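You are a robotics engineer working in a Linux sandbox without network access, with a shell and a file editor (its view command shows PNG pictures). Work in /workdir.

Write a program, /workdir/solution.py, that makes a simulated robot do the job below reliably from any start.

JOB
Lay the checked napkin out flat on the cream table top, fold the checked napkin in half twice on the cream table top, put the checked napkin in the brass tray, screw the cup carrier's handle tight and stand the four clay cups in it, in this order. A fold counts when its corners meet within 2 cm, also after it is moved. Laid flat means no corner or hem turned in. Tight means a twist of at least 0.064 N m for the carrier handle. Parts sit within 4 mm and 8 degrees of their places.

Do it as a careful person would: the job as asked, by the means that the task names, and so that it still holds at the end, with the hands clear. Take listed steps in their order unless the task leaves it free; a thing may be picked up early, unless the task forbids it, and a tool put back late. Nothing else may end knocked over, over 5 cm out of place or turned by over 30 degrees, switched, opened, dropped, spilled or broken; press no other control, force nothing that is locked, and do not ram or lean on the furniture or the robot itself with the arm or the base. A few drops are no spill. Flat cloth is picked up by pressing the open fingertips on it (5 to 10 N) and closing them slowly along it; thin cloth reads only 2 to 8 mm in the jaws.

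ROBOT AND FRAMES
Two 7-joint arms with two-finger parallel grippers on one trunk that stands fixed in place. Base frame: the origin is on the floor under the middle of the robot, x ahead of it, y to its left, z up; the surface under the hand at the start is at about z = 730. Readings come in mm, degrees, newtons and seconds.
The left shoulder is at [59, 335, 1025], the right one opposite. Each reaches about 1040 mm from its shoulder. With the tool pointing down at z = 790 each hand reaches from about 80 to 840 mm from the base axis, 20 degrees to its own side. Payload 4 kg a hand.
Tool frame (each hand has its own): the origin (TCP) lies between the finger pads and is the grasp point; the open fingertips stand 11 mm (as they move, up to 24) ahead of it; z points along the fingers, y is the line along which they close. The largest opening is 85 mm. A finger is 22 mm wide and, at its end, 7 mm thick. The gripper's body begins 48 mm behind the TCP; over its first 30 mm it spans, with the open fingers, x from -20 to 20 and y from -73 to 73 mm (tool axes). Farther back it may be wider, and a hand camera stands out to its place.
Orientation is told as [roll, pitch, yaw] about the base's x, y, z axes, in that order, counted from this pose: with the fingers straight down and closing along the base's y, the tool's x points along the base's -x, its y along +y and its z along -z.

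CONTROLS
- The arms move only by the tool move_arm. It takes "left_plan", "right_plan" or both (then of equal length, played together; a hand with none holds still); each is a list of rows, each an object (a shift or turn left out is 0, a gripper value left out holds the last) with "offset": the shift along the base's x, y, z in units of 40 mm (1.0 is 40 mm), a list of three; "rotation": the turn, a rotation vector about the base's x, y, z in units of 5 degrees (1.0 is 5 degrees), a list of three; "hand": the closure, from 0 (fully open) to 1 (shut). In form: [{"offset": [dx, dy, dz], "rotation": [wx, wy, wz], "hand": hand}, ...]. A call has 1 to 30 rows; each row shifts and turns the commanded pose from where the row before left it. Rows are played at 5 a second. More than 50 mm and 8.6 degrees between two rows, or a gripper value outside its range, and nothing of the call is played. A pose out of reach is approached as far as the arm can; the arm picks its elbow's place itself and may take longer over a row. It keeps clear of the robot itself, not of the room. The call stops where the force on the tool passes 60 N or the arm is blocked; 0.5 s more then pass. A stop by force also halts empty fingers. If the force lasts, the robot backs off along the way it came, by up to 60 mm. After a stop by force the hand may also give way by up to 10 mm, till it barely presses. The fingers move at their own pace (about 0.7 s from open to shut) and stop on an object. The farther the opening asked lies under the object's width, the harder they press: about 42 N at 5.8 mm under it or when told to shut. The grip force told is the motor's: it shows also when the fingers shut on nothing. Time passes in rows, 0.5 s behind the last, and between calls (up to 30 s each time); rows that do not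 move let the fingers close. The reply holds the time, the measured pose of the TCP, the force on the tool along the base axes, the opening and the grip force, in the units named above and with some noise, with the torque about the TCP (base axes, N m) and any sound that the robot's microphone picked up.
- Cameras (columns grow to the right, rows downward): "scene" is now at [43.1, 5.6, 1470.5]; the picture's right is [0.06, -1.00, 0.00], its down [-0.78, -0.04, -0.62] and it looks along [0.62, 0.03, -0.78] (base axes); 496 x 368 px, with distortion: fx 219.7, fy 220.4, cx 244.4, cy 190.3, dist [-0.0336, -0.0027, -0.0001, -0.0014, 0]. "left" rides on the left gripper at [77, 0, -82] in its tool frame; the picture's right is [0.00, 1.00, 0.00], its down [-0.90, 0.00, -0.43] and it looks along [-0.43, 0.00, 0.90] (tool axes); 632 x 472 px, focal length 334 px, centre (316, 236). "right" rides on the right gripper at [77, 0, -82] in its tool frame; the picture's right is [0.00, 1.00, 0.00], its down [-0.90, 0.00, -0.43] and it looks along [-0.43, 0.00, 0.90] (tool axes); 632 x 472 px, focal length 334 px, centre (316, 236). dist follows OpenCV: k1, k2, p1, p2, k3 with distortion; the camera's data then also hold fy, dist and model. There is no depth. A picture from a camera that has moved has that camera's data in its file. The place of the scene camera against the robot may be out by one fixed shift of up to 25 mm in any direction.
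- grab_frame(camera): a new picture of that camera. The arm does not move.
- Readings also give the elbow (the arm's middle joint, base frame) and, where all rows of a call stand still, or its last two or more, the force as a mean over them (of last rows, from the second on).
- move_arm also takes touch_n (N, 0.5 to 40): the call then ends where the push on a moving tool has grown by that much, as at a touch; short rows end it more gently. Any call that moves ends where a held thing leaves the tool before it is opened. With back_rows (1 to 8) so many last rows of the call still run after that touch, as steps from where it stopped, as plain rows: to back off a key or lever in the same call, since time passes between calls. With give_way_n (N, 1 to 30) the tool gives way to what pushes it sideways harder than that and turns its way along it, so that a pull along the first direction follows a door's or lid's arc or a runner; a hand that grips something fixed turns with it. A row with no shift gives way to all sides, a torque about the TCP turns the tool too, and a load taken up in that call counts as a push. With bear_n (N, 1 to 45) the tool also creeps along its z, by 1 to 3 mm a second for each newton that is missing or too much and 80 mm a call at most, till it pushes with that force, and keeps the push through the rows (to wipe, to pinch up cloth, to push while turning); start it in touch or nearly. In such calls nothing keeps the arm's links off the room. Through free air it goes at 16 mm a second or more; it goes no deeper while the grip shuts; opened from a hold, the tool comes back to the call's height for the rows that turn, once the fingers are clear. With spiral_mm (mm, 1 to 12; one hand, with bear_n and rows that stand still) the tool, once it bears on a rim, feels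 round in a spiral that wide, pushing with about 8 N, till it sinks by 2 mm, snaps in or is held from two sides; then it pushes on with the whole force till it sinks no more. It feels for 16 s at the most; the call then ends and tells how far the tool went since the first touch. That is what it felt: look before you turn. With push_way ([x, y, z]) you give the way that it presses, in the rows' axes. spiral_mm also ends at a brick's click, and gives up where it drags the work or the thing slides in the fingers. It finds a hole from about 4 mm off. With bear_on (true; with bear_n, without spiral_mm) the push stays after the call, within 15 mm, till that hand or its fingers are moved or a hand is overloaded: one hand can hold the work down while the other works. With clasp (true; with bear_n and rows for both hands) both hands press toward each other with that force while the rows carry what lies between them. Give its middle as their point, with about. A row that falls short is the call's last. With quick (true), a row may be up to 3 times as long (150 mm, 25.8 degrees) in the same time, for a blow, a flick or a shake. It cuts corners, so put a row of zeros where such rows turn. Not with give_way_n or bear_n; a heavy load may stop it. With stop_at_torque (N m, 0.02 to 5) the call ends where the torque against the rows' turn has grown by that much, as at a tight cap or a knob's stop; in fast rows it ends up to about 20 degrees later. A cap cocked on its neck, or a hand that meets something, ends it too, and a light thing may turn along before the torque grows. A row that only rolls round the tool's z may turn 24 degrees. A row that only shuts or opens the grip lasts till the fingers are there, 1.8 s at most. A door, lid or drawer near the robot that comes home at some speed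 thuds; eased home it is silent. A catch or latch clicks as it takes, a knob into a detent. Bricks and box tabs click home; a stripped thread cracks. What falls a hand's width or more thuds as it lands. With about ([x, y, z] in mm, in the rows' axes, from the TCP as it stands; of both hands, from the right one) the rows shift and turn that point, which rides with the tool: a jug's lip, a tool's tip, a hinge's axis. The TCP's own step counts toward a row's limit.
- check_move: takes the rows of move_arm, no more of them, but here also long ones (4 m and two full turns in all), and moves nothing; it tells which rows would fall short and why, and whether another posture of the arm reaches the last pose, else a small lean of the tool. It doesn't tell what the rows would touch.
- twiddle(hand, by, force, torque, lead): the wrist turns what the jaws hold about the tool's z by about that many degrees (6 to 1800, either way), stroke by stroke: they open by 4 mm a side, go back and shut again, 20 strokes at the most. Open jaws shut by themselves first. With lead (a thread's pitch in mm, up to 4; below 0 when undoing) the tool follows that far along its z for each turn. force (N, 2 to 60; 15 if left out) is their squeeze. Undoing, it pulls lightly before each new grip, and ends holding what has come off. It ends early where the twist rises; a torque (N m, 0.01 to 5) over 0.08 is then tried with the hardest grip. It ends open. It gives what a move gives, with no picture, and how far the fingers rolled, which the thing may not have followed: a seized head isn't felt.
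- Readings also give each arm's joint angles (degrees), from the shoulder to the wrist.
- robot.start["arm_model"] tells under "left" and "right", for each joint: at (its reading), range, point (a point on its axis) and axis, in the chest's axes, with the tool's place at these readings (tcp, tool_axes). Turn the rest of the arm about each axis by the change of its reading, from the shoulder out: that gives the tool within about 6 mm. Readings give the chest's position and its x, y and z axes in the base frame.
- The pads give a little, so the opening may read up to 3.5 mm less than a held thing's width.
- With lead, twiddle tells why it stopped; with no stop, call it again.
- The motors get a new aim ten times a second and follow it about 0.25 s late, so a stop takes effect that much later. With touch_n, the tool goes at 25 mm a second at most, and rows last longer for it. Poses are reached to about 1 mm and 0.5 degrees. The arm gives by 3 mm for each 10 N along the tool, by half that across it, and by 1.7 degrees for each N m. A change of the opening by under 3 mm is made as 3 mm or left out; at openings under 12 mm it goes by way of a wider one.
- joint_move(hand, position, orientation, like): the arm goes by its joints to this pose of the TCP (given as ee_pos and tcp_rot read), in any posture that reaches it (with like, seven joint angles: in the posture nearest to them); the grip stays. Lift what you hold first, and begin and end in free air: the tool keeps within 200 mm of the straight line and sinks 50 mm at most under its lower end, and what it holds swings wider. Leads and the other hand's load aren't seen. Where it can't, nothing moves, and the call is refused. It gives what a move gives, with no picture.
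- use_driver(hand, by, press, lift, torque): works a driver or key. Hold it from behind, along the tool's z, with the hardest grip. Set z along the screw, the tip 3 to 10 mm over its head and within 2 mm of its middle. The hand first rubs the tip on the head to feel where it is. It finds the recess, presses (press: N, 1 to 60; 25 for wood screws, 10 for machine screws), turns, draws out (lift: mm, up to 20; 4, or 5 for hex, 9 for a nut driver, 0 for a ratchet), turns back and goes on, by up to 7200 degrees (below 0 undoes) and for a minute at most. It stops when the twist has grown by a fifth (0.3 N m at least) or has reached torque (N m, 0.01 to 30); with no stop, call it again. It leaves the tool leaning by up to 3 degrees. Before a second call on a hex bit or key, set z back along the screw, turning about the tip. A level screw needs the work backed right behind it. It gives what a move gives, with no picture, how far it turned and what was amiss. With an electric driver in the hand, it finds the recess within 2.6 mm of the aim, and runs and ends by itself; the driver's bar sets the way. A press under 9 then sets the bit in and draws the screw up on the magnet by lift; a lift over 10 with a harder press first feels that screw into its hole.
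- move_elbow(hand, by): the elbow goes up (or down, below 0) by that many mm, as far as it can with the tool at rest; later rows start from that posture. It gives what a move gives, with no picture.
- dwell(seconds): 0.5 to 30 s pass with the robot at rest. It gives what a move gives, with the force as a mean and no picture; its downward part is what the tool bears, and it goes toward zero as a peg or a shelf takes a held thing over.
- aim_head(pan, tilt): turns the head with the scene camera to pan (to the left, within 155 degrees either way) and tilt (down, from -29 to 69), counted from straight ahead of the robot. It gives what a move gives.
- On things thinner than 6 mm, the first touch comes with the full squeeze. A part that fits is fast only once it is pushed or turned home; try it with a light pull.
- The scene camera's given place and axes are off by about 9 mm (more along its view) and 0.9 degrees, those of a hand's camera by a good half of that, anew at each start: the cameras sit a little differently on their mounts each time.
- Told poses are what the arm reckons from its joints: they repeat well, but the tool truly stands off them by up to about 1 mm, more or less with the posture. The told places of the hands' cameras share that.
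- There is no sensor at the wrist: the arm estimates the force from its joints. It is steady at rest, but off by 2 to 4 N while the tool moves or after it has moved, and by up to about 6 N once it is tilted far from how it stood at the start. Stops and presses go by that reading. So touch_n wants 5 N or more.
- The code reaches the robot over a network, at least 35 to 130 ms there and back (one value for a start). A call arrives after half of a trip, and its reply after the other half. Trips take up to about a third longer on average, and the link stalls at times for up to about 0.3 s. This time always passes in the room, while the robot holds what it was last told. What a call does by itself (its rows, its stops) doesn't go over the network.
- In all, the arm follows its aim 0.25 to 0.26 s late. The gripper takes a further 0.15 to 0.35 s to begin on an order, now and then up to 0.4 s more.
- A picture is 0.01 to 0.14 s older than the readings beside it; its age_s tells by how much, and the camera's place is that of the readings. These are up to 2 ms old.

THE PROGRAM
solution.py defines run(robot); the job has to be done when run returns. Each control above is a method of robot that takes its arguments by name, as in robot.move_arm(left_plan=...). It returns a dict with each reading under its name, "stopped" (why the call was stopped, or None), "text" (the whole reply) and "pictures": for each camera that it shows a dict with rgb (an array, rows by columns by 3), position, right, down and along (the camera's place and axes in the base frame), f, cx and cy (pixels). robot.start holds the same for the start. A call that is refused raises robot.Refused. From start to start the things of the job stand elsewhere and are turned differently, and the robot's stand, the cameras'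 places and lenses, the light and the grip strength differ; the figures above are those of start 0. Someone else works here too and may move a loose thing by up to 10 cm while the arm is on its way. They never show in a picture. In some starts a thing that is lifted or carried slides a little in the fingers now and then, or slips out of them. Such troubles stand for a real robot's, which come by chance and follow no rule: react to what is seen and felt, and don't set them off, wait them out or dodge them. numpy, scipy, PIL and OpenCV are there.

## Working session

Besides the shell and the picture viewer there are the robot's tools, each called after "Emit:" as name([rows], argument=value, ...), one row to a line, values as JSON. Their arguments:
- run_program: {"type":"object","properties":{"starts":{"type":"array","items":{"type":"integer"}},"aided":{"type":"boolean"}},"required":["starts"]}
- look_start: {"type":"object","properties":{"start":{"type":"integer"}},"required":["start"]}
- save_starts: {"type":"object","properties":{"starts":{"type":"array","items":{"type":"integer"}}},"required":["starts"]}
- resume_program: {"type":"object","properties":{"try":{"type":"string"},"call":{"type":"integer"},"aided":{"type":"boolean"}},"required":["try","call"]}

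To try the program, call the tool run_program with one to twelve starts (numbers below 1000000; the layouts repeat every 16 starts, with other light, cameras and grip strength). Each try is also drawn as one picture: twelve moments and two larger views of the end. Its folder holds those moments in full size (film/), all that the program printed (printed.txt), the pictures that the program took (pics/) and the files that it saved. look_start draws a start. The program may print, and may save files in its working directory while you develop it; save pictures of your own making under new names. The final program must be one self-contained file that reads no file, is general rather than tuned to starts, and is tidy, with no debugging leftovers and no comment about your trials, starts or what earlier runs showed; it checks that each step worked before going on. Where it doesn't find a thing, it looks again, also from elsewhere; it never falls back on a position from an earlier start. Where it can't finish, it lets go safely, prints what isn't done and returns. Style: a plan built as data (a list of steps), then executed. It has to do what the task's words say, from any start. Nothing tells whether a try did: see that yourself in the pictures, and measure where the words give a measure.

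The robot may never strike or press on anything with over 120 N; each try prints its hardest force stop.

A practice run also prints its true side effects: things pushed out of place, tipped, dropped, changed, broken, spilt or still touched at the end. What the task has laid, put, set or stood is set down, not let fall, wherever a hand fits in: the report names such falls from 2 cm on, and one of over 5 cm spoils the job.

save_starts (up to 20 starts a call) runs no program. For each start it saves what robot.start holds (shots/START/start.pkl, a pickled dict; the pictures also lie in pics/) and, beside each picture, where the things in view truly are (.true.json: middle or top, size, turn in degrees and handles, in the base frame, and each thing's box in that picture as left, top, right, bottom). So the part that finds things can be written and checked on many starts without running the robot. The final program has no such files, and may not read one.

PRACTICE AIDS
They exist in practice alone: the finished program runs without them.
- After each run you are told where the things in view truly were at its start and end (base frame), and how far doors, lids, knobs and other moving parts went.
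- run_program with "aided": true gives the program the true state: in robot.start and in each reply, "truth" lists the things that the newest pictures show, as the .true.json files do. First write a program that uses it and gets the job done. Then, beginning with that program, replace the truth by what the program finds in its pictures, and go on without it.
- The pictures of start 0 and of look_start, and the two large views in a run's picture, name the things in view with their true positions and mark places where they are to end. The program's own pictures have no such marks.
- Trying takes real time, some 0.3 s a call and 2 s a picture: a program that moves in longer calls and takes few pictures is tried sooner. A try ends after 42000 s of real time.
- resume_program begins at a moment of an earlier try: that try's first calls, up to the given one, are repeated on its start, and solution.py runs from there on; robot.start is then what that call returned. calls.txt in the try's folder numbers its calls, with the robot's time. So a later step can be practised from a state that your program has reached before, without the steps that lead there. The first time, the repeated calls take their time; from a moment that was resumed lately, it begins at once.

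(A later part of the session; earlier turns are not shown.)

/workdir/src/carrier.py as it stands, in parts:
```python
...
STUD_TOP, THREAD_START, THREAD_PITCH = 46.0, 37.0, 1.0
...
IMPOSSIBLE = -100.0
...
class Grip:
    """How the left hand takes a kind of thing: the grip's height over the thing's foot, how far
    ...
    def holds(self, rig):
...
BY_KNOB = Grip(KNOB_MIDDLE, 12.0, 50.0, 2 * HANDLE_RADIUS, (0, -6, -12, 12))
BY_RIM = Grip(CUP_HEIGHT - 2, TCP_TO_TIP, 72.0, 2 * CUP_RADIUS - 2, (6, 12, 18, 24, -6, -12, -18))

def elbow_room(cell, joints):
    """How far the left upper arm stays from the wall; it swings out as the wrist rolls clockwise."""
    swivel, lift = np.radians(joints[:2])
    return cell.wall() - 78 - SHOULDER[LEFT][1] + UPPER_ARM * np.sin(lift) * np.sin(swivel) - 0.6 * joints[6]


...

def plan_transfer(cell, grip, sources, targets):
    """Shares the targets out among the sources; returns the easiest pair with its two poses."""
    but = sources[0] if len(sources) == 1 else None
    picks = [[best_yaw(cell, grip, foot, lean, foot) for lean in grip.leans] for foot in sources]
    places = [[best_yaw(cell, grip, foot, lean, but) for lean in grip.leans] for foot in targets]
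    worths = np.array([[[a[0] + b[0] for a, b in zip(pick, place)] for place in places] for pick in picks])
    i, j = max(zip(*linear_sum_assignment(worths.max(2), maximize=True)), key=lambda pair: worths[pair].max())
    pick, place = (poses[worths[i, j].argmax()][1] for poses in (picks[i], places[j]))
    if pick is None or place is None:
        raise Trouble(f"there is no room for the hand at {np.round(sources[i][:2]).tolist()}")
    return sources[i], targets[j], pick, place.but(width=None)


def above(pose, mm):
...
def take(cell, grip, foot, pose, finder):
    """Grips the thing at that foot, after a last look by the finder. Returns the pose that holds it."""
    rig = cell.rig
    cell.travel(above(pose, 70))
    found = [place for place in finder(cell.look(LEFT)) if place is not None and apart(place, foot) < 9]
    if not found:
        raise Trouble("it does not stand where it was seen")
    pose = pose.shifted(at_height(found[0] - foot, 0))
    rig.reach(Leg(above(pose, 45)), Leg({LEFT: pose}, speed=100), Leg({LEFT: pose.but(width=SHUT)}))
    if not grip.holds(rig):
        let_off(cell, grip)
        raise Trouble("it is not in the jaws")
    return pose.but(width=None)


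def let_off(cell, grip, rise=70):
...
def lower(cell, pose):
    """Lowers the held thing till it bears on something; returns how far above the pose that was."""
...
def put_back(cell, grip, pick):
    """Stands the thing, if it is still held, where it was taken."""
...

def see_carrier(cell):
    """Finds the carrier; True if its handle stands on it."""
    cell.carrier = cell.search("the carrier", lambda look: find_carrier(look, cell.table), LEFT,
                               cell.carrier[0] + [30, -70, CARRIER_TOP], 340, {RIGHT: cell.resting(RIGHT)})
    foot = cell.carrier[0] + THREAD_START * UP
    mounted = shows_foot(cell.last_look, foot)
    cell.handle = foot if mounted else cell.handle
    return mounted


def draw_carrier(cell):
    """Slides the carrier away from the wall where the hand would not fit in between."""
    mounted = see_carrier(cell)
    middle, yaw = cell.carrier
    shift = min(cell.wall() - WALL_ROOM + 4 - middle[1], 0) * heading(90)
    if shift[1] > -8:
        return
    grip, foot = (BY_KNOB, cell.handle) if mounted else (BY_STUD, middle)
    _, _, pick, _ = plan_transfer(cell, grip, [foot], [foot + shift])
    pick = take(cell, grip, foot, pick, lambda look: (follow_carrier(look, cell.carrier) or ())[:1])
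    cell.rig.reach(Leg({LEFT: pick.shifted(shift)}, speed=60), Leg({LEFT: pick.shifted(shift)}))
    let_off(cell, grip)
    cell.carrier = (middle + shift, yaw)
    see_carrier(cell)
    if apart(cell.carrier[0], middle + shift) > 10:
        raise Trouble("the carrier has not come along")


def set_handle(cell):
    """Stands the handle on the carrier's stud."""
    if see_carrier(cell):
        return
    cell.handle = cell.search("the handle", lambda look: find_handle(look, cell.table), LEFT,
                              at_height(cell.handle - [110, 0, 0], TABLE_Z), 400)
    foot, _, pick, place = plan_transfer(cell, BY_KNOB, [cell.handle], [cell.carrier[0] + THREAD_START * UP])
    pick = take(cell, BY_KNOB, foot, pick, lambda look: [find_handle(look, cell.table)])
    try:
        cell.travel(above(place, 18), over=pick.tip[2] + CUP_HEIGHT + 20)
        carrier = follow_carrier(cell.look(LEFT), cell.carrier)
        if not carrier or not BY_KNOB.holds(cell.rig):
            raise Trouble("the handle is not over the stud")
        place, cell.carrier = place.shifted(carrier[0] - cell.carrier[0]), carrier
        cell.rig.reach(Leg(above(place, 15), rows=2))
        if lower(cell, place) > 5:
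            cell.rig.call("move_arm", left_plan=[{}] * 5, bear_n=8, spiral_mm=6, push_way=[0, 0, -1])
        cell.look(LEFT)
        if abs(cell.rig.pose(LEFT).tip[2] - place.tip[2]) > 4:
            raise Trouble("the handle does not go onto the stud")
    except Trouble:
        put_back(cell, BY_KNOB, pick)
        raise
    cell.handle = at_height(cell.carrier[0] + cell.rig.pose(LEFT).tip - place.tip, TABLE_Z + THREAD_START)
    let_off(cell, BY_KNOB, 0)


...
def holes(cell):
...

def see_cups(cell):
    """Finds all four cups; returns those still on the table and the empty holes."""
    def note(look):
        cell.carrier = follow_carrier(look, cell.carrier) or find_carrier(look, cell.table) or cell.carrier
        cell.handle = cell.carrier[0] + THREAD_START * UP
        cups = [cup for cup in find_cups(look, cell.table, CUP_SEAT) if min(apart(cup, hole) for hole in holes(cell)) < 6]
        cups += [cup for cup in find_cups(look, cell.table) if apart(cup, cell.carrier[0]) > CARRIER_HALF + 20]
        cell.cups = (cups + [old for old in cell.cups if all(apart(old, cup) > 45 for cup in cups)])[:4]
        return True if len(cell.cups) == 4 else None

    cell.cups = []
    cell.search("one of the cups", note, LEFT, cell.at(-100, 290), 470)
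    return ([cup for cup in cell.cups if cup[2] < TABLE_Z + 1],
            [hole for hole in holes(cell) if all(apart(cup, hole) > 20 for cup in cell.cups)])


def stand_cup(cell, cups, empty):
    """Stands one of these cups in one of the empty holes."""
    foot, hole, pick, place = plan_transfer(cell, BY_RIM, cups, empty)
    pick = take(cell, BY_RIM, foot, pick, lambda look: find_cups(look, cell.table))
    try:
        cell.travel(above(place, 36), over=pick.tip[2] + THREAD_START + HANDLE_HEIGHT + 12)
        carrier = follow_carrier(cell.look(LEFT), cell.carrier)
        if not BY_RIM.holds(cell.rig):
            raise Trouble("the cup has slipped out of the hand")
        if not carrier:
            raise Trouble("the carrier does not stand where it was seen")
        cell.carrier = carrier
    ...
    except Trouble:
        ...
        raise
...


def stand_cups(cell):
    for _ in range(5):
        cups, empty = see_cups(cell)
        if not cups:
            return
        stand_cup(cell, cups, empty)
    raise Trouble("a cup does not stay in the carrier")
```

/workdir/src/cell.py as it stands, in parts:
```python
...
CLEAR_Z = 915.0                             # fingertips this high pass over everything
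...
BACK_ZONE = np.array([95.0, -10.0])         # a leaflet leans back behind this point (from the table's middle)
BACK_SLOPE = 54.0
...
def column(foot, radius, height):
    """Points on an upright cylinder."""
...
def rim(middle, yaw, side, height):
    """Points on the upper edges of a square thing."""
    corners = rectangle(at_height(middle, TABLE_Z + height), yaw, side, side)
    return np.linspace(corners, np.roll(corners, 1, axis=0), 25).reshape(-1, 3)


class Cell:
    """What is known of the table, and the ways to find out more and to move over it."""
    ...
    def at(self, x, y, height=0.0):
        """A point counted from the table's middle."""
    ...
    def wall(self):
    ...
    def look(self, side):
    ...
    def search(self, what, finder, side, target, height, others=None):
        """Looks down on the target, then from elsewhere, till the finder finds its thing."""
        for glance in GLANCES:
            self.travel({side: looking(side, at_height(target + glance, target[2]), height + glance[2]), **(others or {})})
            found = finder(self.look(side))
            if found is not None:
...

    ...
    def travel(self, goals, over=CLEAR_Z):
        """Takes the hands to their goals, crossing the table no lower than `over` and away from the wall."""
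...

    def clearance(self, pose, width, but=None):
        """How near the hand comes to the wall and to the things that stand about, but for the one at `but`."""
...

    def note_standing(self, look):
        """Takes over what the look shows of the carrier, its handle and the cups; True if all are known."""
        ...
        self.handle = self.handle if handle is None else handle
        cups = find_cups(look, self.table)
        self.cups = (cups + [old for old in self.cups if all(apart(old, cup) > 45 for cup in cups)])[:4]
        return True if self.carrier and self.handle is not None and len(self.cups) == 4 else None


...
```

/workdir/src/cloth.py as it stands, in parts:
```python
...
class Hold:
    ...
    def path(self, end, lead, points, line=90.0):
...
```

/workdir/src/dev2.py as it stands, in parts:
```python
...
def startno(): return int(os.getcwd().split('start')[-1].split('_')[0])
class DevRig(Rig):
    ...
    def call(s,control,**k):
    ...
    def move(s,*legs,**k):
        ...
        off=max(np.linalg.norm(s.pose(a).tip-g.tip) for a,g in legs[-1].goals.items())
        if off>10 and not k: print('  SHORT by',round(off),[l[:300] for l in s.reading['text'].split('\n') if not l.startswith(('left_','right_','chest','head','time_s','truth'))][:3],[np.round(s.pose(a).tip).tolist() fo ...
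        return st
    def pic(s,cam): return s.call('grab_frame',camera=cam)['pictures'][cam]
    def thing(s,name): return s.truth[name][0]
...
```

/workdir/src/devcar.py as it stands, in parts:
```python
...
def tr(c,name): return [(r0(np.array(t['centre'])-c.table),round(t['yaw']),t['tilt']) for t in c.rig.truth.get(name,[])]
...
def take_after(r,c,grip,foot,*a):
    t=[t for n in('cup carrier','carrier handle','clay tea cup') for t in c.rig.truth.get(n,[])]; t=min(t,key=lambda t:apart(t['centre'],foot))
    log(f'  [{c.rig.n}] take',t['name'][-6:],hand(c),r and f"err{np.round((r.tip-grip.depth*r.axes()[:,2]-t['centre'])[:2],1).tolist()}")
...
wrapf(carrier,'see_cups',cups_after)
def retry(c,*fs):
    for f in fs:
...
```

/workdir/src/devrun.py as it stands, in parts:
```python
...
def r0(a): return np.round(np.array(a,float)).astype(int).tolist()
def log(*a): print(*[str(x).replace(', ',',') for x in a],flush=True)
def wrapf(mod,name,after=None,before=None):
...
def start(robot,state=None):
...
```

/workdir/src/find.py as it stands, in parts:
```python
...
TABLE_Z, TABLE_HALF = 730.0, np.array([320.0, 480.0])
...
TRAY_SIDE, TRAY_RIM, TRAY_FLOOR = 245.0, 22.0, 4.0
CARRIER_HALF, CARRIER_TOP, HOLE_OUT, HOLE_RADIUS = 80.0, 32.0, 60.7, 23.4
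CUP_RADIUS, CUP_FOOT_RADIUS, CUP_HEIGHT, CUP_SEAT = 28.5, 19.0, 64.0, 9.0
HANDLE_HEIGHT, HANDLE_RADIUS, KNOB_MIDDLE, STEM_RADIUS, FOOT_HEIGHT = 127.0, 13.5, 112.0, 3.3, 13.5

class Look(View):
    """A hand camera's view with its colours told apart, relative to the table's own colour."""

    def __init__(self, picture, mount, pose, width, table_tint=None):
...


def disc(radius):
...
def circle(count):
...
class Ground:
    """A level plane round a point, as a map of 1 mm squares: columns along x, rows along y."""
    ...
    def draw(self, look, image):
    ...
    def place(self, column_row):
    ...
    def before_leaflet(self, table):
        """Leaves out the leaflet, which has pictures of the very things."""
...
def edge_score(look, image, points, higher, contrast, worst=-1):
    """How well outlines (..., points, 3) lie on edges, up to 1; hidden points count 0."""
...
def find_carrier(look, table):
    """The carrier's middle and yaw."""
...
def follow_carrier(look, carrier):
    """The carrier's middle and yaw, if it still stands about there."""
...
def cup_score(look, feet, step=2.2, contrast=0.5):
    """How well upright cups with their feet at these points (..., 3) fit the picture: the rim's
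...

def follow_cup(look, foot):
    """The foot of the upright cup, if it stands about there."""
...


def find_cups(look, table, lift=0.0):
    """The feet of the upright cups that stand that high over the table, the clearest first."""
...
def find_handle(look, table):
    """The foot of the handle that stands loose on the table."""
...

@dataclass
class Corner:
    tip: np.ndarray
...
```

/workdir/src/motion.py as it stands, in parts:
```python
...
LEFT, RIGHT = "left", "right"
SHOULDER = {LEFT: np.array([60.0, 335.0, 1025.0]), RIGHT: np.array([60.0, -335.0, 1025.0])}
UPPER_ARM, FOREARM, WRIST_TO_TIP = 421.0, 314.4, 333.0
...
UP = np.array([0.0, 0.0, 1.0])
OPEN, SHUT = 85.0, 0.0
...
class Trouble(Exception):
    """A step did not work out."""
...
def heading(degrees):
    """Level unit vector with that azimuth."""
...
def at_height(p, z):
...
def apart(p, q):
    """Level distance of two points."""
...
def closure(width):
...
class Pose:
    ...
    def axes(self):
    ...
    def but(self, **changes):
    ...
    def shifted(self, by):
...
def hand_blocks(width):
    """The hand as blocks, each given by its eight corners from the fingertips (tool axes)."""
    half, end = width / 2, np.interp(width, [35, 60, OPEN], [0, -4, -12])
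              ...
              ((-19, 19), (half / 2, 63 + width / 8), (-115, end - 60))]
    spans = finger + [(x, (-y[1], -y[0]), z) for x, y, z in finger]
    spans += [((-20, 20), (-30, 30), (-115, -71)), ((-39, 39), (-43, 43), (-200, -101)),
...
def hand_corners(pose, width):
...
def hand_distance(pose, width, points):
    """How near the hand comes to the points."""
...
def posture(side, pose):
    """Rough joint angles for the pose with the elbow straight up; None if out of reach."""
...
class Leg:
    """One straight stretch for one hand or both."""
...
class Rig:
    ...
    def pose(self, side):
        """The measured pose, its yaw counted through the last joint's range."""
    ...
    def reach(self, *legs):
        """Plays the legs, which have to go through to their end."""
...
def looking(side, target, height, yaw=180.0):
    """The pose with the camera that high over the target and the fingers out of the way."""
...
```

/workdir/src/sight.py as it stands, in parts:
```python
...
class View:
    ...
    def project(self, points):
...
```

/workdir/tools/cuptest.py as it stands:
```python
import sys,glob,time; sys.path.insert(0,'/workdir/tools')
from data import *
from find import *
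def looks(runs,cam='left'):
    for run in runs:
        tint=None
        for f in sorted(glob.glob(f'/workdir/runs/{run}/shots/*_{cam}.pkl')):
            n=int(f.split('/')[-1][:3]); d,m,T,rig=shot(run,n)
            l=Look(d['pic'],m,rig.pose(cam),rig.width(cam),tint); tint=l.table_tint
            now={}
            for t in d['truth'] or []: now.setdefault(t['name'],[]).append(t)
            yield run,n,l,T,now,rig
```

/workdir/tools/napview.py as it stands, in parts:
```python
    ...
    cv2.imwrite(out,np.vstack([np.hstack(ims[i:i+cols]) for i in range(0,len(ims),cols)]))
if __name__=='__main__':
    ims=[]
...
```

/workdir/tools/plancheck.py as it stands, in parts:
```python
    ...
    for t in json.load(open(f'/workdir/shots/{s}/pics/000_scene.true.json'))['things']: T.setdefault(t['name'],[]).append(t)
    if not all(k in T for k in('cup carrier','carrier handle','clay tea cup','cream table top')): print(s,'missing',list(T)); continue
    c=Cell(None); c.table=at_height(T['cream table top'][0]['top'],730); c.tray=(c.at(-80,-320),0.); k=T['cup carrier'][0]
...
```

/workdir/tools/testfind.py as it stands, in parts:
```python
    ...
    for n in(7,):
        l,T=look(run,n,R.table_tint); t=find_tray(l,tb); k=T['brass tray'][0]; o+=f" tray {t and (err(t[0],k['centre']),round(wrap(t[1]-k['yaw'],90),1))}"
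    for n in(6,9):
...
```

```bash
cd /workdir; python3 - <<'E'
p='src/find.py'; s=open(p).read()
s=s.replace('''

class Look(View):''','''
# Outlines from the foot up, as (height, radius).
CUP_SHAPE = np.array([(0, CUP_FOOT_RADIUS), (CUP_HEIGHT, CUP_RADIUS)])
HANDLE_SHAPE = np.array([(0, 12.3), (FOOT_HEIGHT, 12.3), (FOOT_HEIGHT + 1, STEM_RADIUS), (94, STEM_RADIUS),
                         (99, HANDLE_RADIUS), (HANDLE_HEIGHT, HANDLE_RADIUS)])


class Look(View):''')
s=s.replace('''def follow_cup(look, foot):''','''def hole_score(look, hole):
    """How well the picture shows the edge of an empty hole there."""
    ways = circle(24)
    return edge_score(look, look.green, at_height(hole, TABLE_Z + CARRIER_TOP) + HOLE_RADIUS * ways, 2.2 * ways, 0.4, 0)


def follow_cup(look, foot):''')
s=s.replace('''@dataclass
class Corner:''','''def find_lying(look, table, shape, known):
    """The middle of a thing of that shape that lies on its side, and the azimuth from its foot to its top.
    `known` holds the points of each thing that is not meant."""
    free = look.seen.copy()
    for points in known:
        cv2.fillConvexPoly(free, cv2.convexHull(look.project(points).astype(np.int32)), 0)
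    ground = Ground(table, TABLE_HALF.astype(int), TABLE_Z + shape[[0, -1], 1].mean())
    coloured = np.float32(ground.draw(look, (2 * np.maximum(look.brown, look.brass) - 1) * free) * ground.before_leaflet(table))
    outline = np.vstack([shape, shape[::-1] * [1, -1]]) - [shape[-1, 0] / 2, 0]

    def best_match(image, yaws):
        matches = []
        for yaw in yaws:
            corners = np.int32(outline @ [heading(yaw)[:2], heading(yaw + 90)[:2]] * 16 + 80 * 16)
            inside = cv2.fillPoly(np.zeros((161, 161), np.float32), [corners], 1, shift=4)
            around = cv2.dilate(inside, disc(7)) - inside
            scores = cv2.filter2D(image, -1, (inside / inside.sum() - around / around.sum()) / 2, borderType=cv2.BORDER_CONSTANT)
            matches.append((scores.max(), np.unravel_index(scores.argmax(), scores.shape)[::-1], yaw))
        return max(matches)

    _, (column, row), yaw = best_match(coloured, range(0, 360, 10))
    left, top = max(column - 90, 0), max(row - 90, 0)
    score, (column, row), yaw = best_match(coloured[top:row + 90, left:column + 90], range(yaw - 8, yaw + 9))
    return (ground.place([left + column, top + row]), yaw, score) if score > 0.0 else None


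@dataclass
class Corner:''')
open(p,'w').write(s)

p='src/cell.py'; s=open(p).read()
a=s.index('    def clearance(self'); b=s.index('    def note_standing')
s=s[:a]+'''    def things(self, but=None):
        """The points of each thing that stands about, but for the one at `but`."""
        upright = [(cup, CUP_RADIUS, CUP_HEIGHT) for cup in self.cups] + [(self.handle, HANDLE_RADIUS, HANDLE_HEIGHT)]
        return [rim(*self.carrier, 2 * CARRIER_HALF, CARRIER_TOP), rim(*self.tray, TRAY_SIDE, TRAY_RIM)] + [
            column(*thing) for thing in upright if thing[0] is not None and (but is None or apart(thing[0], but) > 20)]

    def clearance(self, pose, width, but=None):
        """How near the hand comes to the wall, the leaflet, the things and, behind its fingers, the table."""
        blocks = hand_corners(pose, width) - self.table
        x, y, z = blocks.reshape(-1, 3).T
        slope = np.radians(BACK_SLOPE)
        leaflet = np.maximum(BACK_ZONE[1] - y, z * np.cos(slope) - (x - BACK_ZONE[0]) * np.sin(slope))
        return min(hand_distance(pose, width, np.vstack(self.things(but))), leaflet.min(),
                   TABLE_HALF[1] - y.max(), blocks[2:, :, 2].min())

'''+s[b:]
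s=s.replace('''    return np.linspace(corners, np.roll(corners, 1, axis=0), 25).reshape(-1, 3)''','''    return np.vstack([np.linspace(corners, np.roll(corners, 1, axis=0), 25).reshape(-1, 3), corners - height * UP])''')
s=s.replace('''    """Points on the upper edges of a square thing."""''','''    """Points on the upper edges and the lower corners of a square thing."""''')
open(p,'w').write(s)

p='src/motion.py'; s=open(p).read()
s=s.replace('''    spans = finger + [(x, (-y[1], -y[0]), z) for x, y, z in finger]''','''    spans = [(x, sign * np.array(y), z) for x, y, z in finger for sign in (1, -1)]''')
s=s.replace('''each given by its eight corners from the fingertips (tool axes)."""''','''from the fingers up, each given by its eight corners from the fingertips (tool axes)."""''')
open(p,'w').write(s)
E
cat > /tmp/c6.py <<'E'
import sys; sys.path.insert(0,'/workdir/tools')
from cuptest import *
from carrier import *
def mk(T,now):
    c=Cell(None); c.table=np.array(T['cream table top'][0]['top']); k=(now.get('cup carrier') or T['cup carrier'])[0]; c.carrier=(at_height(k['centre'],730),k['yaw'])
    k=T['brass tray'][0]; c.tray=(at_height(k['centre'],730),k['yaw']); h=(now.get('carrier handle') or T['carrier handle'])[0]; c.handle=at_height(h['centre'],h['foot_top_z'][0])
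    c.cups=[np.array(t['centre'])-32*UP for t in now.get('clay tea cup',[]) if t['tilt']<5]; return c
if __name__=='__main__':
  for run,n,l,T,now,rig in looks(['035_start119']):
    if n not in(44,50,52,54,56,58): continue
    c=mk(T,now); t0=time.time()
    print(n,find_lying(l,c.table,CUP_SHAPE,c.things()),find_lying(l,c.table,HANDLE_SHAPE,c.things()),[t for t in now['clay tea cup'] if t['tilt']>5][:1] if n==50 else '',round(time.time()-t0,1))
  for run,n,l,T,now,rig in looks(['024_start3','035_start112']):
    if 'cup carrier' not in now or n in range(8,50) and '112' in run: continue
    c=mk(T,now); o=f'{run} {n} z{rig.pose(LEFT).tip[2]:.0f} fol {(lambda r:r and np.round(r[0]-c.carrier[0],1)[:2].tolist())(follow_carrier(l,(c.carrier[0]+[1.5,-1,0],c.carrier[1]+1)))} find {(lambda r:r and np.round(r[0]-c.carrier[0],1)[:2].tolist())(find_carrier(l,c.table))}'
    for h in holes(c):
        r=follow_cup(l,h); o+=f" | {'CUP' if any(apart(h,u)<5 and u[2]<745 for u in c.cups) else 'emp'} {cup_score(l,h if r is None else r):.2f}{'' if r is None else '*%.0f'%apart(r,h)} {hole_score(l,h):.2f}"
    print(o.replace(', ',','))
E
python3 /tmp/c6.py
```

```text
44 (array([540.,  57., 730.]), 291, np.float32(0.3563732)) (array([562., 124., 730.]), 342, np.float32(0.3337132))  1.4
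50 (array([515., 200., 730.]), 256, np.float32(0.65264744)) (array([563., 126., 730.]), 162, np.float32(0.34055632)) [{'name': 'clay tea cup', 'centre': [514.0, 198.0, 753.0], 'size': [57.0, 57.0, 64.0], 'yaw': -134.0, 'tilt': 81, 'foot_top_z': [718.0, 789.0]}] 1.4
52 (array([515., 203., 730.]), 257, np.float32(0.62220204)) (array([564., 213., 730.]), 174, np.float32(0.3223825))  1.4
54 (array([514., 197., 730.]), 254, np.float32(0.7116997)) (array([631., 162., 730.]), -4, np.float32(0.3510437))  1.4
56 (array([514., 197., 730.]), 257, np.float32(0.7199004)) (array([536., 152., 730.]), 142, np.float32(0.33111694))  1.4
58 (array([517., 206., 730.]), 258, np.float32(0.60565513)) (array([505., 120., 730.]), 103, np.float32(0.38744113))  1.4
024_start3 40 z817 fol None find None | emp 0.00 0.00 | emp 0.00 0.00 | emp 0.00 0.00 | emp 0.00 0.00
024_start3 44 z857 fol None find None | emp 0.00 0.00 | emp 0.00 0.00 | emp 0.00 0.00 | emp 0.00 0.00
024_start3 46 z821 fol [0.4,-1.6] find None | emp 0.00 0.15 | emp 0.10 0.96 | emp 0.29 0.41 | emp 0.28 0.21
024_start3 48 z778 fol [0.8,-2.2] find None | emp 0.00 0.00 | emp 0.00 0.97 | CUP 0.58*1 0.25 | emp 0.01 0.27
024_start3 50 z908 fol [0.2,-1.0] find [0.2,-1.1] | emp 0.10 0.72 | emp 0.31 0.94 | CUP 0.73*1 0.28 | emp 0.13 0.80
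024_start3 53 z817 fol None find None | emp 0.00 0.00 | emp 0.00 0.00 | CUP 0.00 0.00 | emp 0.00 0.00
024_start3 57 z856 fol None find None | emp 0.00 0.00 | emp 0.00 0.00 | CUP 0.00 0.00 | emp 0.00 0.00
024_start3 59 z823 fol [-0.9,-0.5] find None | emp 0.12 0.90 | emp 0.22 0.50 | CUP 0.37 0.24 | emp 0.02 0.19
024_start3 61 z778 fol [-0.3,0.0] find None | emp 0.02 0.94 | CUP 0.52 0.12 | CUP 0.25 0.26 | emp 0.00 0.00
024_start3 63 z908 fol [-0.6,0.2] find [-1.1,0.1] | emp 0.29 0.92 | CUP 0.57 0.34 | CUP 1.00*3 0.57 | emp 0.14 0.65
024_start3 66 z817 fol [-1.3,0.6] find None | emp 0.03 0.53 | CUP 0.51 0.33 | CUP 0.00 0.09 | emp 0.00 0.54
024_start3 70 z855 fol [-3.9,0.0] find None | emp 0.10 0.04 | CUP 0.45 0.13 | CUP 0.34 0.16 | emp 0.01 0.28
024_start3 72 z912 fol None find None | emp 0.04 0.03 | CUP 0.19 0.10 | CUP 0.19 0.06 | emp 0.01 0.04
024_start3 74 z834 fol [-1.0,0.7] find None | emp 0.15 0.63 | CUP 0.29 0.45 | CUP 0.30 0.18 | emp 0.00 0.00
024_start3 76 z964 fol [-0.7,0.9] find [-0.7,1.0] | emp 0.38 1.00 | CUP 0.72*2 0.45 | CUP 0.91*4 0.59 | emp 0.08 0.71
024_start3 79 z817 fol [-0.7,0.8] find [-0.3,0.7] | emp 0.13 0.58 | CUP 0.78*2 0.51 | CUP 0.32 0.34 | emp 0.10 0.52
024_start3 83 z858 fol None find None | emp 0.05 0.26 | CUP 0.27 0.09 | CUP 0.29 0.17 | emp 0.07 0.06
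024_start3 85 z821 fol [0.8,0.3] find None | emp 0.08 0.91 | CUP 0.02 0.09 | CUP 0.26 0.30 | emp 0.14 0.52
024_start3 87 z782 fol None find None | emp 0.00 0.88 | CUP 0.00 0.00 | CUP 0.61*3 0.06 | CUP 0.51*2 0.01
024_start3 89 z911 fol [1.3,-0.9] find [1.4,-0.9] | emp 0.27 0.97 | CUP 0.28 0.29 | CUP 0.98*3 0.45 | CUP 0.52*1 0.38
035_start112 6 z1110 fol [-0.3,1.0] find [-0.3,1.0] | emp 0.18 1.00 | emp 0.27 1.00 | emp 0.25 0.99 | emp 0.23 0.86
035_start112 57 z1080 fol [-0.1,1.7] find [-0.0,1.7] | emp 0.54*4 0.97 | emp 0.29 1.00 | emp 0.39 0.69 | emp 0.37 0.87
035_start112 59 z1110 fol [-0.4,2.2] find [-0.4,2.2] | emp 0.47 0.98 | emp 0.29 0.98 | emp 0.58*2 0.91 | emp 0.61*1 0.87
035_start112 61 z1130 fol [0.1,1.4] find [0.1,1.4] | emp 0.20 0.99 | emp 0.32 1.00 | emp 0.15 0.52 | emp 0.21 0.92
035_start112 63 z1100 fol [0.2,0.7] find [0.2,0.7] | emp 0.26 1.00 | emp 0.28 0.97 | emp 0.21 0.61 | emp 0.27 0.91
035_start112 65 z839 fol [0.2,2.2] find [86.0,-1.8] | emp 0.10 0.96 | emp 0.02 0.94 | emp 0.00 0.00 | emp 0.01 0.69
035_start112 67 z1080 fol [-0.0,1.5] find [-0.0,1.6] | emp 0.52*4 0.97 | emp 0.32 1.00 | emp 0.40 0.69 | emp 0.32 0.91
035_start112 69 z1110 fol [-0.3,2.1] find [-0.2,2.1] | emp 0.49 0.99 | emp 0.26 1.00 | emp 0.44 0.91 | emp 0.60*1 0.86
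035_start112 71 z1130 fol [0.3,1.1] find [0.3,1.2] | emp 0.21 0.98 | emp 0.30 0.99 | emp 0.14 0.51 | emp 0.21 0.90
035_start112 73 z840 fol [0.5,2.1] find None | emp 0.10 1.00 | emp 0.02 0.94 | emp 0.00 0.00 | emp 0.03 0.70
035_start112 75 z1079 fol [0.3,1.8] find [0.2,1.8] | emp 0.51*4 1.00 | emp 0.50*5 0.98 | emp 0.36 0.69 | emp 0.36 0.92
035_start112 77 z1110 fol [-0.6,1.8] find [-0.6,1.8] | emp 0.46 0.99 | emp 0.32 1.00 | emp 0.59*3 0.91 | emp 0.62*1 0.91
035_start112 79 z1130 fol [0.2,1.3] find [0.2,1.3] | emp 0.50*7 0.99 | emp 0.31 1.00 | emp 0.15 0.51 | emp 0.22 0.91
035_start112 81 z840 fol [-0.6,1.3] find None | emp 0.04 0.71 | emp 0.37 1.00 | emp 0.08 0.54 | emp 0.06 0.45/workdir/src/find.py:186: RuntimeWarning: Mean of empty slice.
  found = spots[scores > 0.97 * scores.max()].mean(0)
numpy/_core/_methods.py:136: RuntimeWarning: invalid value encountered in divide
  ret = um.true_divide(
```

```bash
cd /workdir; python3 - <<'E'
p='src/find.py'; s=open(p).read()
s=s.replace("return (ground.place([left + column, top + row]), yaw, score) if score > 0.0 else None","return (ground.place([left + column, top + row]), yaw) if score > 0.45 else None")
s=s.replace("found = spots[scores > 0.97 * scores.max()].mean(0)","found = spots[scores >= 0.97 * scores.max()].mean(0)")
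a=s.index('def hole_score'); b=s.index('def follow_cup')
s=s[:a]+'''def hole_filled(look, hole):
    """Whether a cup stands in that hole of the carrier; None if the picture does not tell."""
    ways = circle(24)
    empty = edge_score(look, look.green, at_height(hole, TABLE_Z + CARRIER_TOP) + HOLE_RADIUS * ways, 2.2 * ways, 0.4, 0)
    filled = cup_score(look, hole + np.mgrid[-3:4, -3:4, :1].reshape(3, -1).T).max()
    return bool(filled > empty) if max(filled, empty) > 0.6 and abs(filled - empty) > 0.12 else None


'''+s[b:]
open(p,'w').write(s)

p='src/cell.py'; s=open(p).read()
s=s.replace('''            self.travel({side: looking(side, at_height(target + glance, target[2]), height + glance[2]), **(others or {})})
''','''            spot = at_height(target + glance, target[2])
            spot[1] = min(spot[1], self.wall() - 105) if side == LEFT else spot[1]
            self.travel({side: looking(side, spot, height + glance[2]), **(others or {})})
''')
s=s.replace('''        cups = find_cups(look, self.table)
        self.cups = (cups + [old for old in self.cups if all(apart(old, cup) > 45 for cup in cups)])[:4]
        return True if self.carrier and self.handle is not None and len(self.cups) == 4 else None
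''','''        self.note_cups(find_cups(look, self.table))
        return True if self.carrier and self.handle is not None and len(self.cups) == 4 else None

    def note_cups(self, cups):
        self.cups = (cups + [old for old in self.cups if all(apart(old, cup) > 45 for cup in cups)])[:4]
''')
open(p,'w').write(s)

p='src/carrier.py'; s=open(p).read()
s=s.replace('''    pose = pose.shifted(at_height(found[0] - foot, 0))
''','''    pose = pose.shifted(at_height(found - foot, 0))
''')
s=s.replace('''    found = [place for place in finder(cell.look(LEFT)) if place is not None and apart(place, foot) < 9]
    if not found:
''','''    found = finder(cell.look(LEFT))
    if found is None or apart(found, foot) > 9:
''')
s=s.replace("lambda look: (follow_carrier(look, cell.carrier) or ())[:1])","lambda look: (follow_carrier(look, cell.carrier) or [None])[0])")
s=s.replace("lambda look: [find_handle(look, cell.table)])","lambda look: find_handle(look, cell.table))")
s=s.replace("lambda look: find_cups(look, cell.table))","lambda look: follow_cup(look, foot))")
s=s.replace('''        carrier = follow_carrier(cell.look(LEFT), cell.carrier)
        if not BY_RIM.holds(cell.rig):
            raise Trouble("the cup has slipped out of the hand")
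        if not carrier:
            raise Trouble("the carrier does not stand where it was seen")
        cell.carrier = carrier
''','''        cell.carrier = follow_carrier(cell.look(LEFT), cell.carrier) or cell.carrier
        if not BY_RIM.holds(cell.rig):
            raise Trouble("the cup has slipped out of the hand")
''')
s=s.replace('''def see_carrier(cell):''','''def plan_righting(cell, shape, height, middle, yaw):
    """How to grip a lying thing that high over its foot and to swing it upright over a free spot:
    the grip, the pose to pick it and the pose to stand it."""
    radius = np.interp(height, *shape.T)
    swing = 90 - np.degrees(np.arctan((shape[-1, 1] - shape[0, 1]) / shape[-1, 0]))
    point = middle + (height - shape[-1, 0] / 2) * heading(yaw) + radius * UP
    things = np.vstack(cell.things())
    spots = sorted((cell.at(x, y) for x in (-190, -120, -50) for y in (-70, 0, 70)),
                   key=lambda spot: -np.linalg.norm((things - spot)[:, :2], axis=1).min())[:3]
    best = (-np.inf, None)
    for lean, sign in product((10, 20, 30, 40), (1, -1)):
        depth = min((radius - 3 - 11 * np.sin(np.radians(lean))) / np.cos(np.radians(lean)), 12)
        grip = Grip(height, depth, 2 * radius + 22, 2 * radius + 1, ())
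        pick = grip.pose(point - height * UP, yaw + 90 + 90 * sign, sign * lean)
        for spot in spots:
            worth, place = best_yaw(cell, grip, spot, sign * (lean - swing), None)
            best = max(best, (worth + ease(cell, pick, None), (grip, pick, place)), key=lambda option: option[0])
    if best[0] < IMPOSSIBLE / 2:
        raise Trouble("there is no room for the hand at the thing that lies on its side")
    return best[1]


def stand_up(cell, shape, height, near):
    """Stands the thing that lies near that point on its foot; returns where."""
    middle, yaw = cell.search("the fallen thing", lambda look: find_lying(look, cell.table, shape, cell.things()), LEFT, near, 320)
    grip, pick, place = plan_righting(cell, shape, height, middle, yaw)
    pick = take(cell, grip, middle, pick, lambda look: middle)
    place = place.but(width=None)
    try:
        cell.travel(above(place, 15), over=CLEAR_Z)
        if not grip.holds(cell.rig) or abs(lower(cell, place)) > 12:
            raise Trouble("the fallen thing does not stand on its foot")
    except Trouble:
        put_back(cell, grip, pick)
        raise
    free = cell.rig.pose(LEFT).but(width=grip.opening)
    cell.rig.reach(Leg({LEFT: free}), Leg({LEFT: free}, rows=3), Leg({LEFT: free.shifted(-45 * free.axes()[:, 2])}, speed=120))
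    return place.tip - grip.depth * place.axes()[:, 2] - height * UP


def see_carrier(cell):''')
a=s.index('def elbow_room'); b=s.index('def plan_transfer')
s=s[:a]+'''def ease(cell, pose, but):
    """How easily the left arm takes the pose. Its elbow swings out toward the wall as the wrist rolls clockwise."""
    joints = posture(LEFT, pose)
    if not joints or abs(joints[6]) > 160:
        return IMPOSSIBLE
    swivel, lift = np.radians(joints[:2])
    elbow = SHOULDER[LEFT][1] - UPPER_ARM * np.sin(lift) * np.sin(swivel) + 0.6 * joints[6]
    room = min(cell.clearance(pose, pose.width, but), cell.wall() - 78 - elbow)
    return min(room, 14) - abs(joints[6]) / 40 - np.linalg.norm(pose.lean) / 8 if room > 2 else IMPOSSIBLE


def best_yaw(cell, grip, foot, lean, but):
    """The ease of the best pose to hold a thing at that foot with that lean, and the pose."""
    poses = [grip.pose(foot, yaw, lean) for yaw in range(0, 360, 10)]
    return max(((ease(cell, pose, but), pose) for pose in poses), key=lambda option: option[0])


'''+s[b:]
s=s.replace('''    if pick is None or place is None:
        raise Trouble(f"there''','''    if worths[i, j].max() < IMPOSSIBLE / 2:
        raise Trouble(f"there''')
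a=s.index('def see_cups'); b=s.index('def stand_cup(')
s=s[:a]+'''def see_cups(cell):
    """Finds all four cups; returns those that stand on the table, the empty holes and where a cup lies on its side."""
    def note(look):
        cell.carrier = follow_carrier(look, cell.carrier) or find_carrier(look, cell.table) or cell.carrier
        cell.handle = cell.carrier[0] + THREAD_START * UP
        cell.note_cups([hole for hole in holes(cell) if hole_filled(look, hole)]
                       + [cup for cup in find_cups(look, cell.table) if apart(cup, cell.carrier[0]) > CARRIER_HALF + 20])
        return [None] if len(cell.cups) == 4 else find_lying(look, cell.table, CUP_SHAPE, cell.things())

    cell.cups = []
    lying = cell.search("one of the cups", note, LEFT, cell.at(-100, 290), 470)[0]
    return ([cup for cup in cell.cups if cup[2] < TABLE_Z + 1],
            [hole for hole in holes(cell) if all(apart(cup, hole) > 20 for cup in cell.cups)], lying)


'''+s[b:]
s=s.replace('''    for _ in range(5):
        cups, empty = see_cups(cell)
        if not cups:
            return
        stand_cup(cell, cups, empty)
''','''    for _ in range(7):
        cups, empty, lying = see_cups(cell)
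        if lying is not None:
            stand_up(cell, CUP_SHAPE, 44, lying)
        elif cups:
            stand_cup(cell, cups, empty)
        else:
            return
''')
s=s.replace('''    cell.handle = cell.search("the handle", lambda look: find_handle(look, cell.table), LEFT,
                              at_height(cell.handle - [110, 0, 0], TABLE_Z), 400)
''','''    see_handle(cell)
''')
s=s.replace('''def set_handle(cell):''','''def see_handle(cell):
    """Finds the loose handle, and stands it up if it has fallen."""
    def note(look):
        cell.handle = find_handle(look, cell.table)
        return [None] if cell.handle is not None else find_lying(look, cell.table, HANDLE_SHAPE, cell.things())

    near = cell.at(0, 220) if cell.handle is None else at_height(cell.handle, TABLE_Z)
    for _ in range(3):
        lying = cell.search("the handle", note, LEFT, near - [110, 0, 0], 420)[0]
        if lying is None:
            return
        near = stand_up(cell, HANDLE_SHAPE, KNOB_MIDDLE, lying)
    raise Trouble("the handle does not stay upright")


def set_handle(cell):''')
open(p,'w').write(s)
p='src/devcar.py'; s=open(p).read()
s=s.replace("def retry(","""def plan_after(r,c,shape,h,m,yaw): log('  righting',r0(m-c.table),yaw,[f'{r0(p.tip-c.table)} y{p.yaw%360:.0f} l{np.dot(p.lean,heading(p.yaw)):.0f}' for p in r[1:]])
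wrapf(carrier,'plan_righting',plan_after)
def up_after(r,c,*a): c.rig.pic(LEFT); log(f'  [{c.rig.n}] stood',r is not None and r0(r-c.table),tr(c,'clay tea cup' if len(a[0])==2 else 'carrier handle'))
up_after.always=1
wrapf(carrier,'stand_up',up_after)
def retry(""")
open(p,'w').write(s)
p='src/dev2.py'; s=open(p).read()
s=s.replace("        if off>10 and not k:","        if st and 'left the tool' in st: print('  SLIP at',[np.round(s.pose(a).tip).tolist() for a in legs[-1].goals],s.n)\n        elif off>10 and not k:")
open(p,'w').write(s)
E
cat > /tmp/c7.py <<'E'
import sys; sys.path.insert(0,'/workdir/tools'); sys.path.insert(0,'/tmp')
from c6 import *
for run,n,l,T,now,rig in looks(['035_start119']):
    if n!=50: continue
    c=mk(T,now)
    for shape,h in((CUP_SHAPE,44),(HANDLE_SHAPE,112)):
      for pos in ([515,200,730],[660,200,730]):
        o=''
        for yaw in range(0,360,45):
            try: g,a,b=plan_righting(c,shape,h,np.array(pos,float),yaw); o+=f' {yaw}:l{np.dot(a.lean,heading(a.yaw)):.0f}>y{b.yaw}'
            except Trouble: o+=f' {yaw}:X'
        print(h,pos,o)
E
time python3 /tmp/c7.py; ls runs/035_start119/states runs/035_start112/states | tr '\n' ' '
cat > solution.py <<'E'
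import sys; sys.path.insert(0,'/workdir/src')
from devcar import *
def twist_test(c):
    d=c.rig; d.pic('scene'); h=at_height(d.thing('carrier handle')['centre'],767); p=BY_KNOB.pose(h,225,0).but(width=41)
    c.travel(above(p,60)); d.reach(Leg({LEFT:p},speed=100))
    for press in(0,5,10,16):
        d.reach(Leg({LEFT:p}),Leg({LEFT:p.but(width=SHUT)})); k=dict(bear_n=press) if press else {}
        a=d.call('move_arm',left_plan=[{}]*3,**k); b=d.call('move_arm',left_plan=[{'rotation':[0,0,-.3]}]*4,**k); e=d.call('dwell',seconds=.5)
        f=d.call('move_arm',left_plan=[{'hand':closure(41)}]); d.pic('scene')
        log(press,'Tz',[r['left_wrist_torque'][2] for r in(a,b,e,f)],'Fz',[r['left_wrist_force'][2] for r in(a,b,e,f)],round(d.pose(LEFT).yaw),d.thing('carrier handle')['yaw'],d.thing('cup carrier')['yaw'],[l for r in(a,b) for l in r['text'].split('\n') if 'heard' in l])
    let_off(c,BY_KNOB)
def run(robot):
    if startno()==112: c=start(robot,'035_start112/states/055.pkl'); twist_test(c)
    else: c=start(robot,'035_start119/states/044.pkl'); c.rig.call('move_arm',left_plan=[{'hand':0.}])
    retry(c,carrier.stand_cups)
    log('min elbow room',round(c.wall()-c.rig.maxelbow))
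E
```

```text
44 [515, 200, 730]  0:l40>y150 45:l40>y150 90:l20>y150 135:l-40>y140 180:l-40>y140 225:l-40>y140 270:l40>y150 315:l40>y150
44 [660, 200, 730]  0:X 45:X 90:X 135:X 180:l-40>y140 225:X 270:X 315:X
112 [515, 200, 730]  0:l20>y140 45:l40>y150 90:l10>y160 135:l-30>y190 180:l-30>y190 225:l40>y150 270:l40>y150 315:l30>y150
112 [660, 200, 730]  0:X 45:X 90:X 135:l-40>y110 180:l-40>y110 225:l40>y150 270:X 315:X
runs/035_start112/states: 000.pkl 012.pkl 014.pkl 021.pkl 023.pkl 034.pkl 055.pkl 063.pkl 071.pkl 079.pkl  runs/035_start119/states: 000.pkl 006.pkl 008.pkl 010.pkl 021.pkl 042.pkl 044.pkl 058.pkl 068.pkl 
real	0m20.151s
user	0m20.058s
sys	0m0.071s
```

Emit:
resume_program(try="035_start119", call=48, aided=true)

```text
start 119: the program ran to its end; ended at 241 s after 28 calls; force stops 0; side effects: none; picture: runs/036_start119/film.png
truly, at the start (base frame, mm): checked napkin middle [562.0, 74.0, 745.0], its own corners [[593.0, 188.0, 731.0], [521.0, 92.0, 730.0], [551.0, -58.0, 731.0], [628.0, 104.0, 731.0]], 20% lying open; cream table top top [570.0, 60.0, 730.0], turned -90.0 degrees; tea tray top [485.0, -260.0, 734.0], turned -94.0 degrees; cup carrier middle [359.0, 347.0, 753.0], turned -115.0 degrees; clay tea cup middle [578.0, 462.0, 762.0], turned 7.0 degrees; clay tea cup middle [513.0, 384.0, 762.0], turned -90.0 degrees; clay tea cup middle [532.0, 265.0, 762.0], turned -126.0 degrees; clay tea cup middle [452.0, 502.0, 762.0], turned 1.0 degrees; carrier handle middle [610.0, 270.0, 793.0], turned -100.0 degrees; carrier leaflet middle [758.0, 295.0, 863.0], turned -95.0 degrees; brass tray middle [485.0, -260.0, 741.0], turned -94.0 degrees
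truly, at the end (base frame, mm): checked napkin middle [561.0, 71.0, 743.0], its own corners [[586.0, 190.0, 731.0], [521.0, 92.0, 731.0], [555.0, -61.0, 731.0], [626.0, 108.0, 731.0]], 20% lying open; cream table top top [570.0, 60.0, 730.0], turned -90.0 degrees; tea tray top [485.0, -260.0, 734.0], turned -94.0 degrees; cup carrier middle [358.0, 347.0, 753.0], turned 179.0 degrees; clay tea cup middle [513.0, 384.0, 762.0], turned -90.0 degrees; clay tea cup middle [466.0, 251.0, 753.0], turned -104.0 degrees; clay tea cup middle [452.0, 502.0, 762.0], turned 1.0 degrees; carrier handle middle [358.0, 347.0, 828.0], turned -154.0 degrees; carrier leaflet middle [758.0, 295.0, 863.0], turned -95.0 degrees; brass tray middle [485.0, -260.0, 741.0], turned -94.0 degrees; microwave door middle [528.0, -654.0, 1051.0], turned to 0.0 degrees (shut 0.0, open 100.0)
truly, parts that move: microwave door turns from 0 (shut) to 100 (open) degrees: 0 at the start, 0 to 0 on the way, 0 at the end
1; s.take(r)
  File "/workdir/src/motion.py", line 158, in call
    reply = getattr(self.robot, control)(**arguments)
    return self._answer()
           ~~~~~~~~~~~~^^
Refused: row 5 steps farther than a row can; nothing moved
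  [10] cups 3 4
  righting [-62,86,0] 276 ['[-62,82,16] y96 l40','[-43,-4,35] y150 l-42']
  [15] take ea cup L[-62,82,16] y96 l40 w54.5 er418 err[2.3,-10.9]
Traceback (most recent call last):
  File "/workdir/src/devrun.py", line 39, in steps
    try: f(c)
         ~^^^
  File "/workdir/src/carrier.py", line 270, in stand_cups
    stand_up(cell, CUP_SHAPE, 44, lying)
    ~~~~~~~~^^^^^^^^^^^^^^^^^^^^^^^^^^^^
  File "/workdir/src/devrun.py", line 12, in g
    try: r=f(*a,**k)
           ~^^^^^^^^
  File "/workdir/src/carrier.py", line 132, in stand_up
    cell.travel(above(place, 15), over=CLEAR_Z)
    ~~~~~~~~~~~^^^^^^^^^^^^^^^^^^^^^^^^^^^^^^^^
  File "/workdir/src/cell.py", line 70, in travel
    self.rig.reach(raised(now), raised(now, limit), raised(goals, limit), raised(goals), Leg(goals))
    ~~~~~~~~~~~~~~^^^^^^^^^^^^^^^^^^^^^^^^^^^^^^^^^^^^^^^^^^^^^^^^^^^^^^^^^^^^^^^^^^^^^^^^^^^^^^^^^^
  File "/workdir/src/motion.py", line 223, in reach
    stopped = self.move(*legs)
  File "/workdir/src/dev2.py", line 24, in move
    st=super().move(*legs,**k)
  File "/workdir/src/motion.py", line 216, in move
    stopped = self.call("move_arm", **part, **options)["stopped"]
              ~~~~~~~~~^^^^^^^^^^^^^^^^^^^^^^^^^^^^^^^
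  File "/workdir/src/dev2.py", line 15, in call
    r=super().call(control,**k); s.n+=1; s.take(r)
  File "/workdir/src/motion.py", line 158, in call
    reply = getattr(self.robot, control)(**arguments)
Refused: row 5 steps farther than a row can; nothing moved
  [17] cups 3 4
  righting [-104,187,0] 121 ['[-109,195,14] y301 l10','[-40,-6,40] y150 l-72']
  [22] take ea cup L[-109,196,15] y301 l10 w52.5 er220 err[-5.2,8.3]
  [24] lower 0.9 L[-109,195,15] y301 l10 w52.5 er224 carr err[1.2,0.8] -28.8
  [26] stood False [([9,401,32],7,0),([-56,323,32],-90,0),([-103,190,23],-104,81),([-117,441,32],1,0)]
TROUBLE in stand_cups [529.0,55.0,915.0] is out of the left hand's reach
min elbow room 205
```

Emit:
resume_program(try="035_start112", call=55, aided=true)

```text
start 112: the program ran to its end; ended at 321 s after 90 calls; force stops 0; side effects: none; picture: runs/037_start112/film.png
truly, at the start (base frame, mm): checked napkin middle [735.0, -14.0, 744.0], its own corners [[762.0, 96.0, 731.0], [695.0, 4.0, 730.0], [736.0, -142.0, 731.0], [808.0, 0.0, 731.0]], 18% lying open; cream table top top [720.0, 10.0, 730.0], turned -90.0 degrees; tea tray top [664.0, -310.0, 734.0], turned -96.0 degrees; cup carrier middle [507.0, 379.0, 753.0], turned -86.0 degrees; clay tea cup middle [649.0, 368.0, 762.0], turned -130.0 degrees; clay tea cup middle [615.0, 230.0, 762.0], turned 62.0 degrees; clay tea cup middle [718.0, 152.0, 762.0], turned 53.0 degrees; clay tea cup middle [741.0, 395.0, 762.0], turned -174.0 degrees; carrier handle middle [739.0, 289.0, 793.0], turned -99.0 degrees; brass tray middle [664.0, -310.0, 741.0], turned -96.0 degrees; carrier leaflet middle [921.0, 254.0, 863.0], turned -89.0 degrees
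truly, at the end (base frame, mm): checked napkin middle [735.0, -14.0, 744.0], its own corners [[762.0, 96.0, 731.0], [695.0, 4.0, 730.0], [736.0, -142.0, 731.0], [808.0, 0.0, 731.0]], 18% lying open; cream table top top [720.0, 10.0, 730.0], turned -90.0 degrees; tea tray top [664.0, -310.0, 734.0], turned -96.0 degrees; cup carrier middle [506.0, 344.0, 753.0], turned -96.0 degrees; clay tea cup middle [554.0, 384.0, 771.0], turned -130.0 degrees; clay tea cup middle [545.0, 298.0, 771.0], turned 63.0 degrees; clay tea cup middle [459.0, 307.0, 771.0], turned 73.0 degrees; clay tea cup middle [466.0, 392.0, 771.0], turned 166.0 degrees; carrier handle middle [506.0, 344.0, 828.0], turned -108.0 degrees; brass tray middle [664.0, -310.0, 741.0], turned -96.0 degrees; microwave door middle [678.0, -704.0, 1051.0], turned to 0.0 degrees (shut 0.0, open 100.0)
truly, parts that move: microwave door turns from 0 (shut) to 100 (open) degrees: 0 at the start, 0 to 0 on the way, 0 at the end
0 Tz [0.14,0.47,0.47,0.16] Fz [-1.0,-2.5,-2.4,-1.6] 219 -108.0 -96.0 []
5 Tz [0.19,0.6,0.6,0.02] Fz [7.0,4.4,4.0,-1.6] 220 -108.0 -96.0 []
10 Tz [0.22,0.68,0.66,0.17] Fz [12.7,9.7,9.9,-0.9] 219 -108.0 -96.0 []
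16 Tz [0.05,0.76,0.73,0.2] Fz [17.1,15.5,15.5,-1.4] 219 -108.0 -96.0 []
  [30] cups 4 4
  [33] take ea cup L[-109,223,41] y170 l18 w55.3 er221 err[-1.1,0.5]
  [37] lower 1.6 L[-180,289,50] y170 l18 w55.3 er184 carr err[0.3,1.2] 0.1
  [44] cups 3 3
  [47] take ea cup L[29,388,39] y190 l-12 w56.4 er132 err[-0.2,0.6]
  [51] lower 0.3 L[-247,383,48] y170 l-12 w56.4 er95 carr err[-1.7,2.1] 0.7
  [58] cups 2 2
  [61] take ea cup L[6,142,40] y160 l-12 w55.3 er222 err[-0.4,0.8]
  [65] lower 0.9 L[-253,298,49] y180 l-12 w55.3 er167 carr err[-0.4,1.1] 0.2
  [76] cups 1 1
  [79] take ea cup L[-74,360,39] y180 l12 w55.6 er136 err[-0.9,-0.2]
  [83] lower -0.3 L[-169,375,48] y180 l12 w55.6 er127 carr err[-0.0,2.7] -0.6
  [90] cups 0 0 [([-163,375,41],-130,0),([-172,289,41],63,0),([-258,298,41],73,0),([-251,383,41],166,0)] [([-211,335,23],-96,0)]
[90] t=320 rt=245 done stand_cups
min elbow room 95
```

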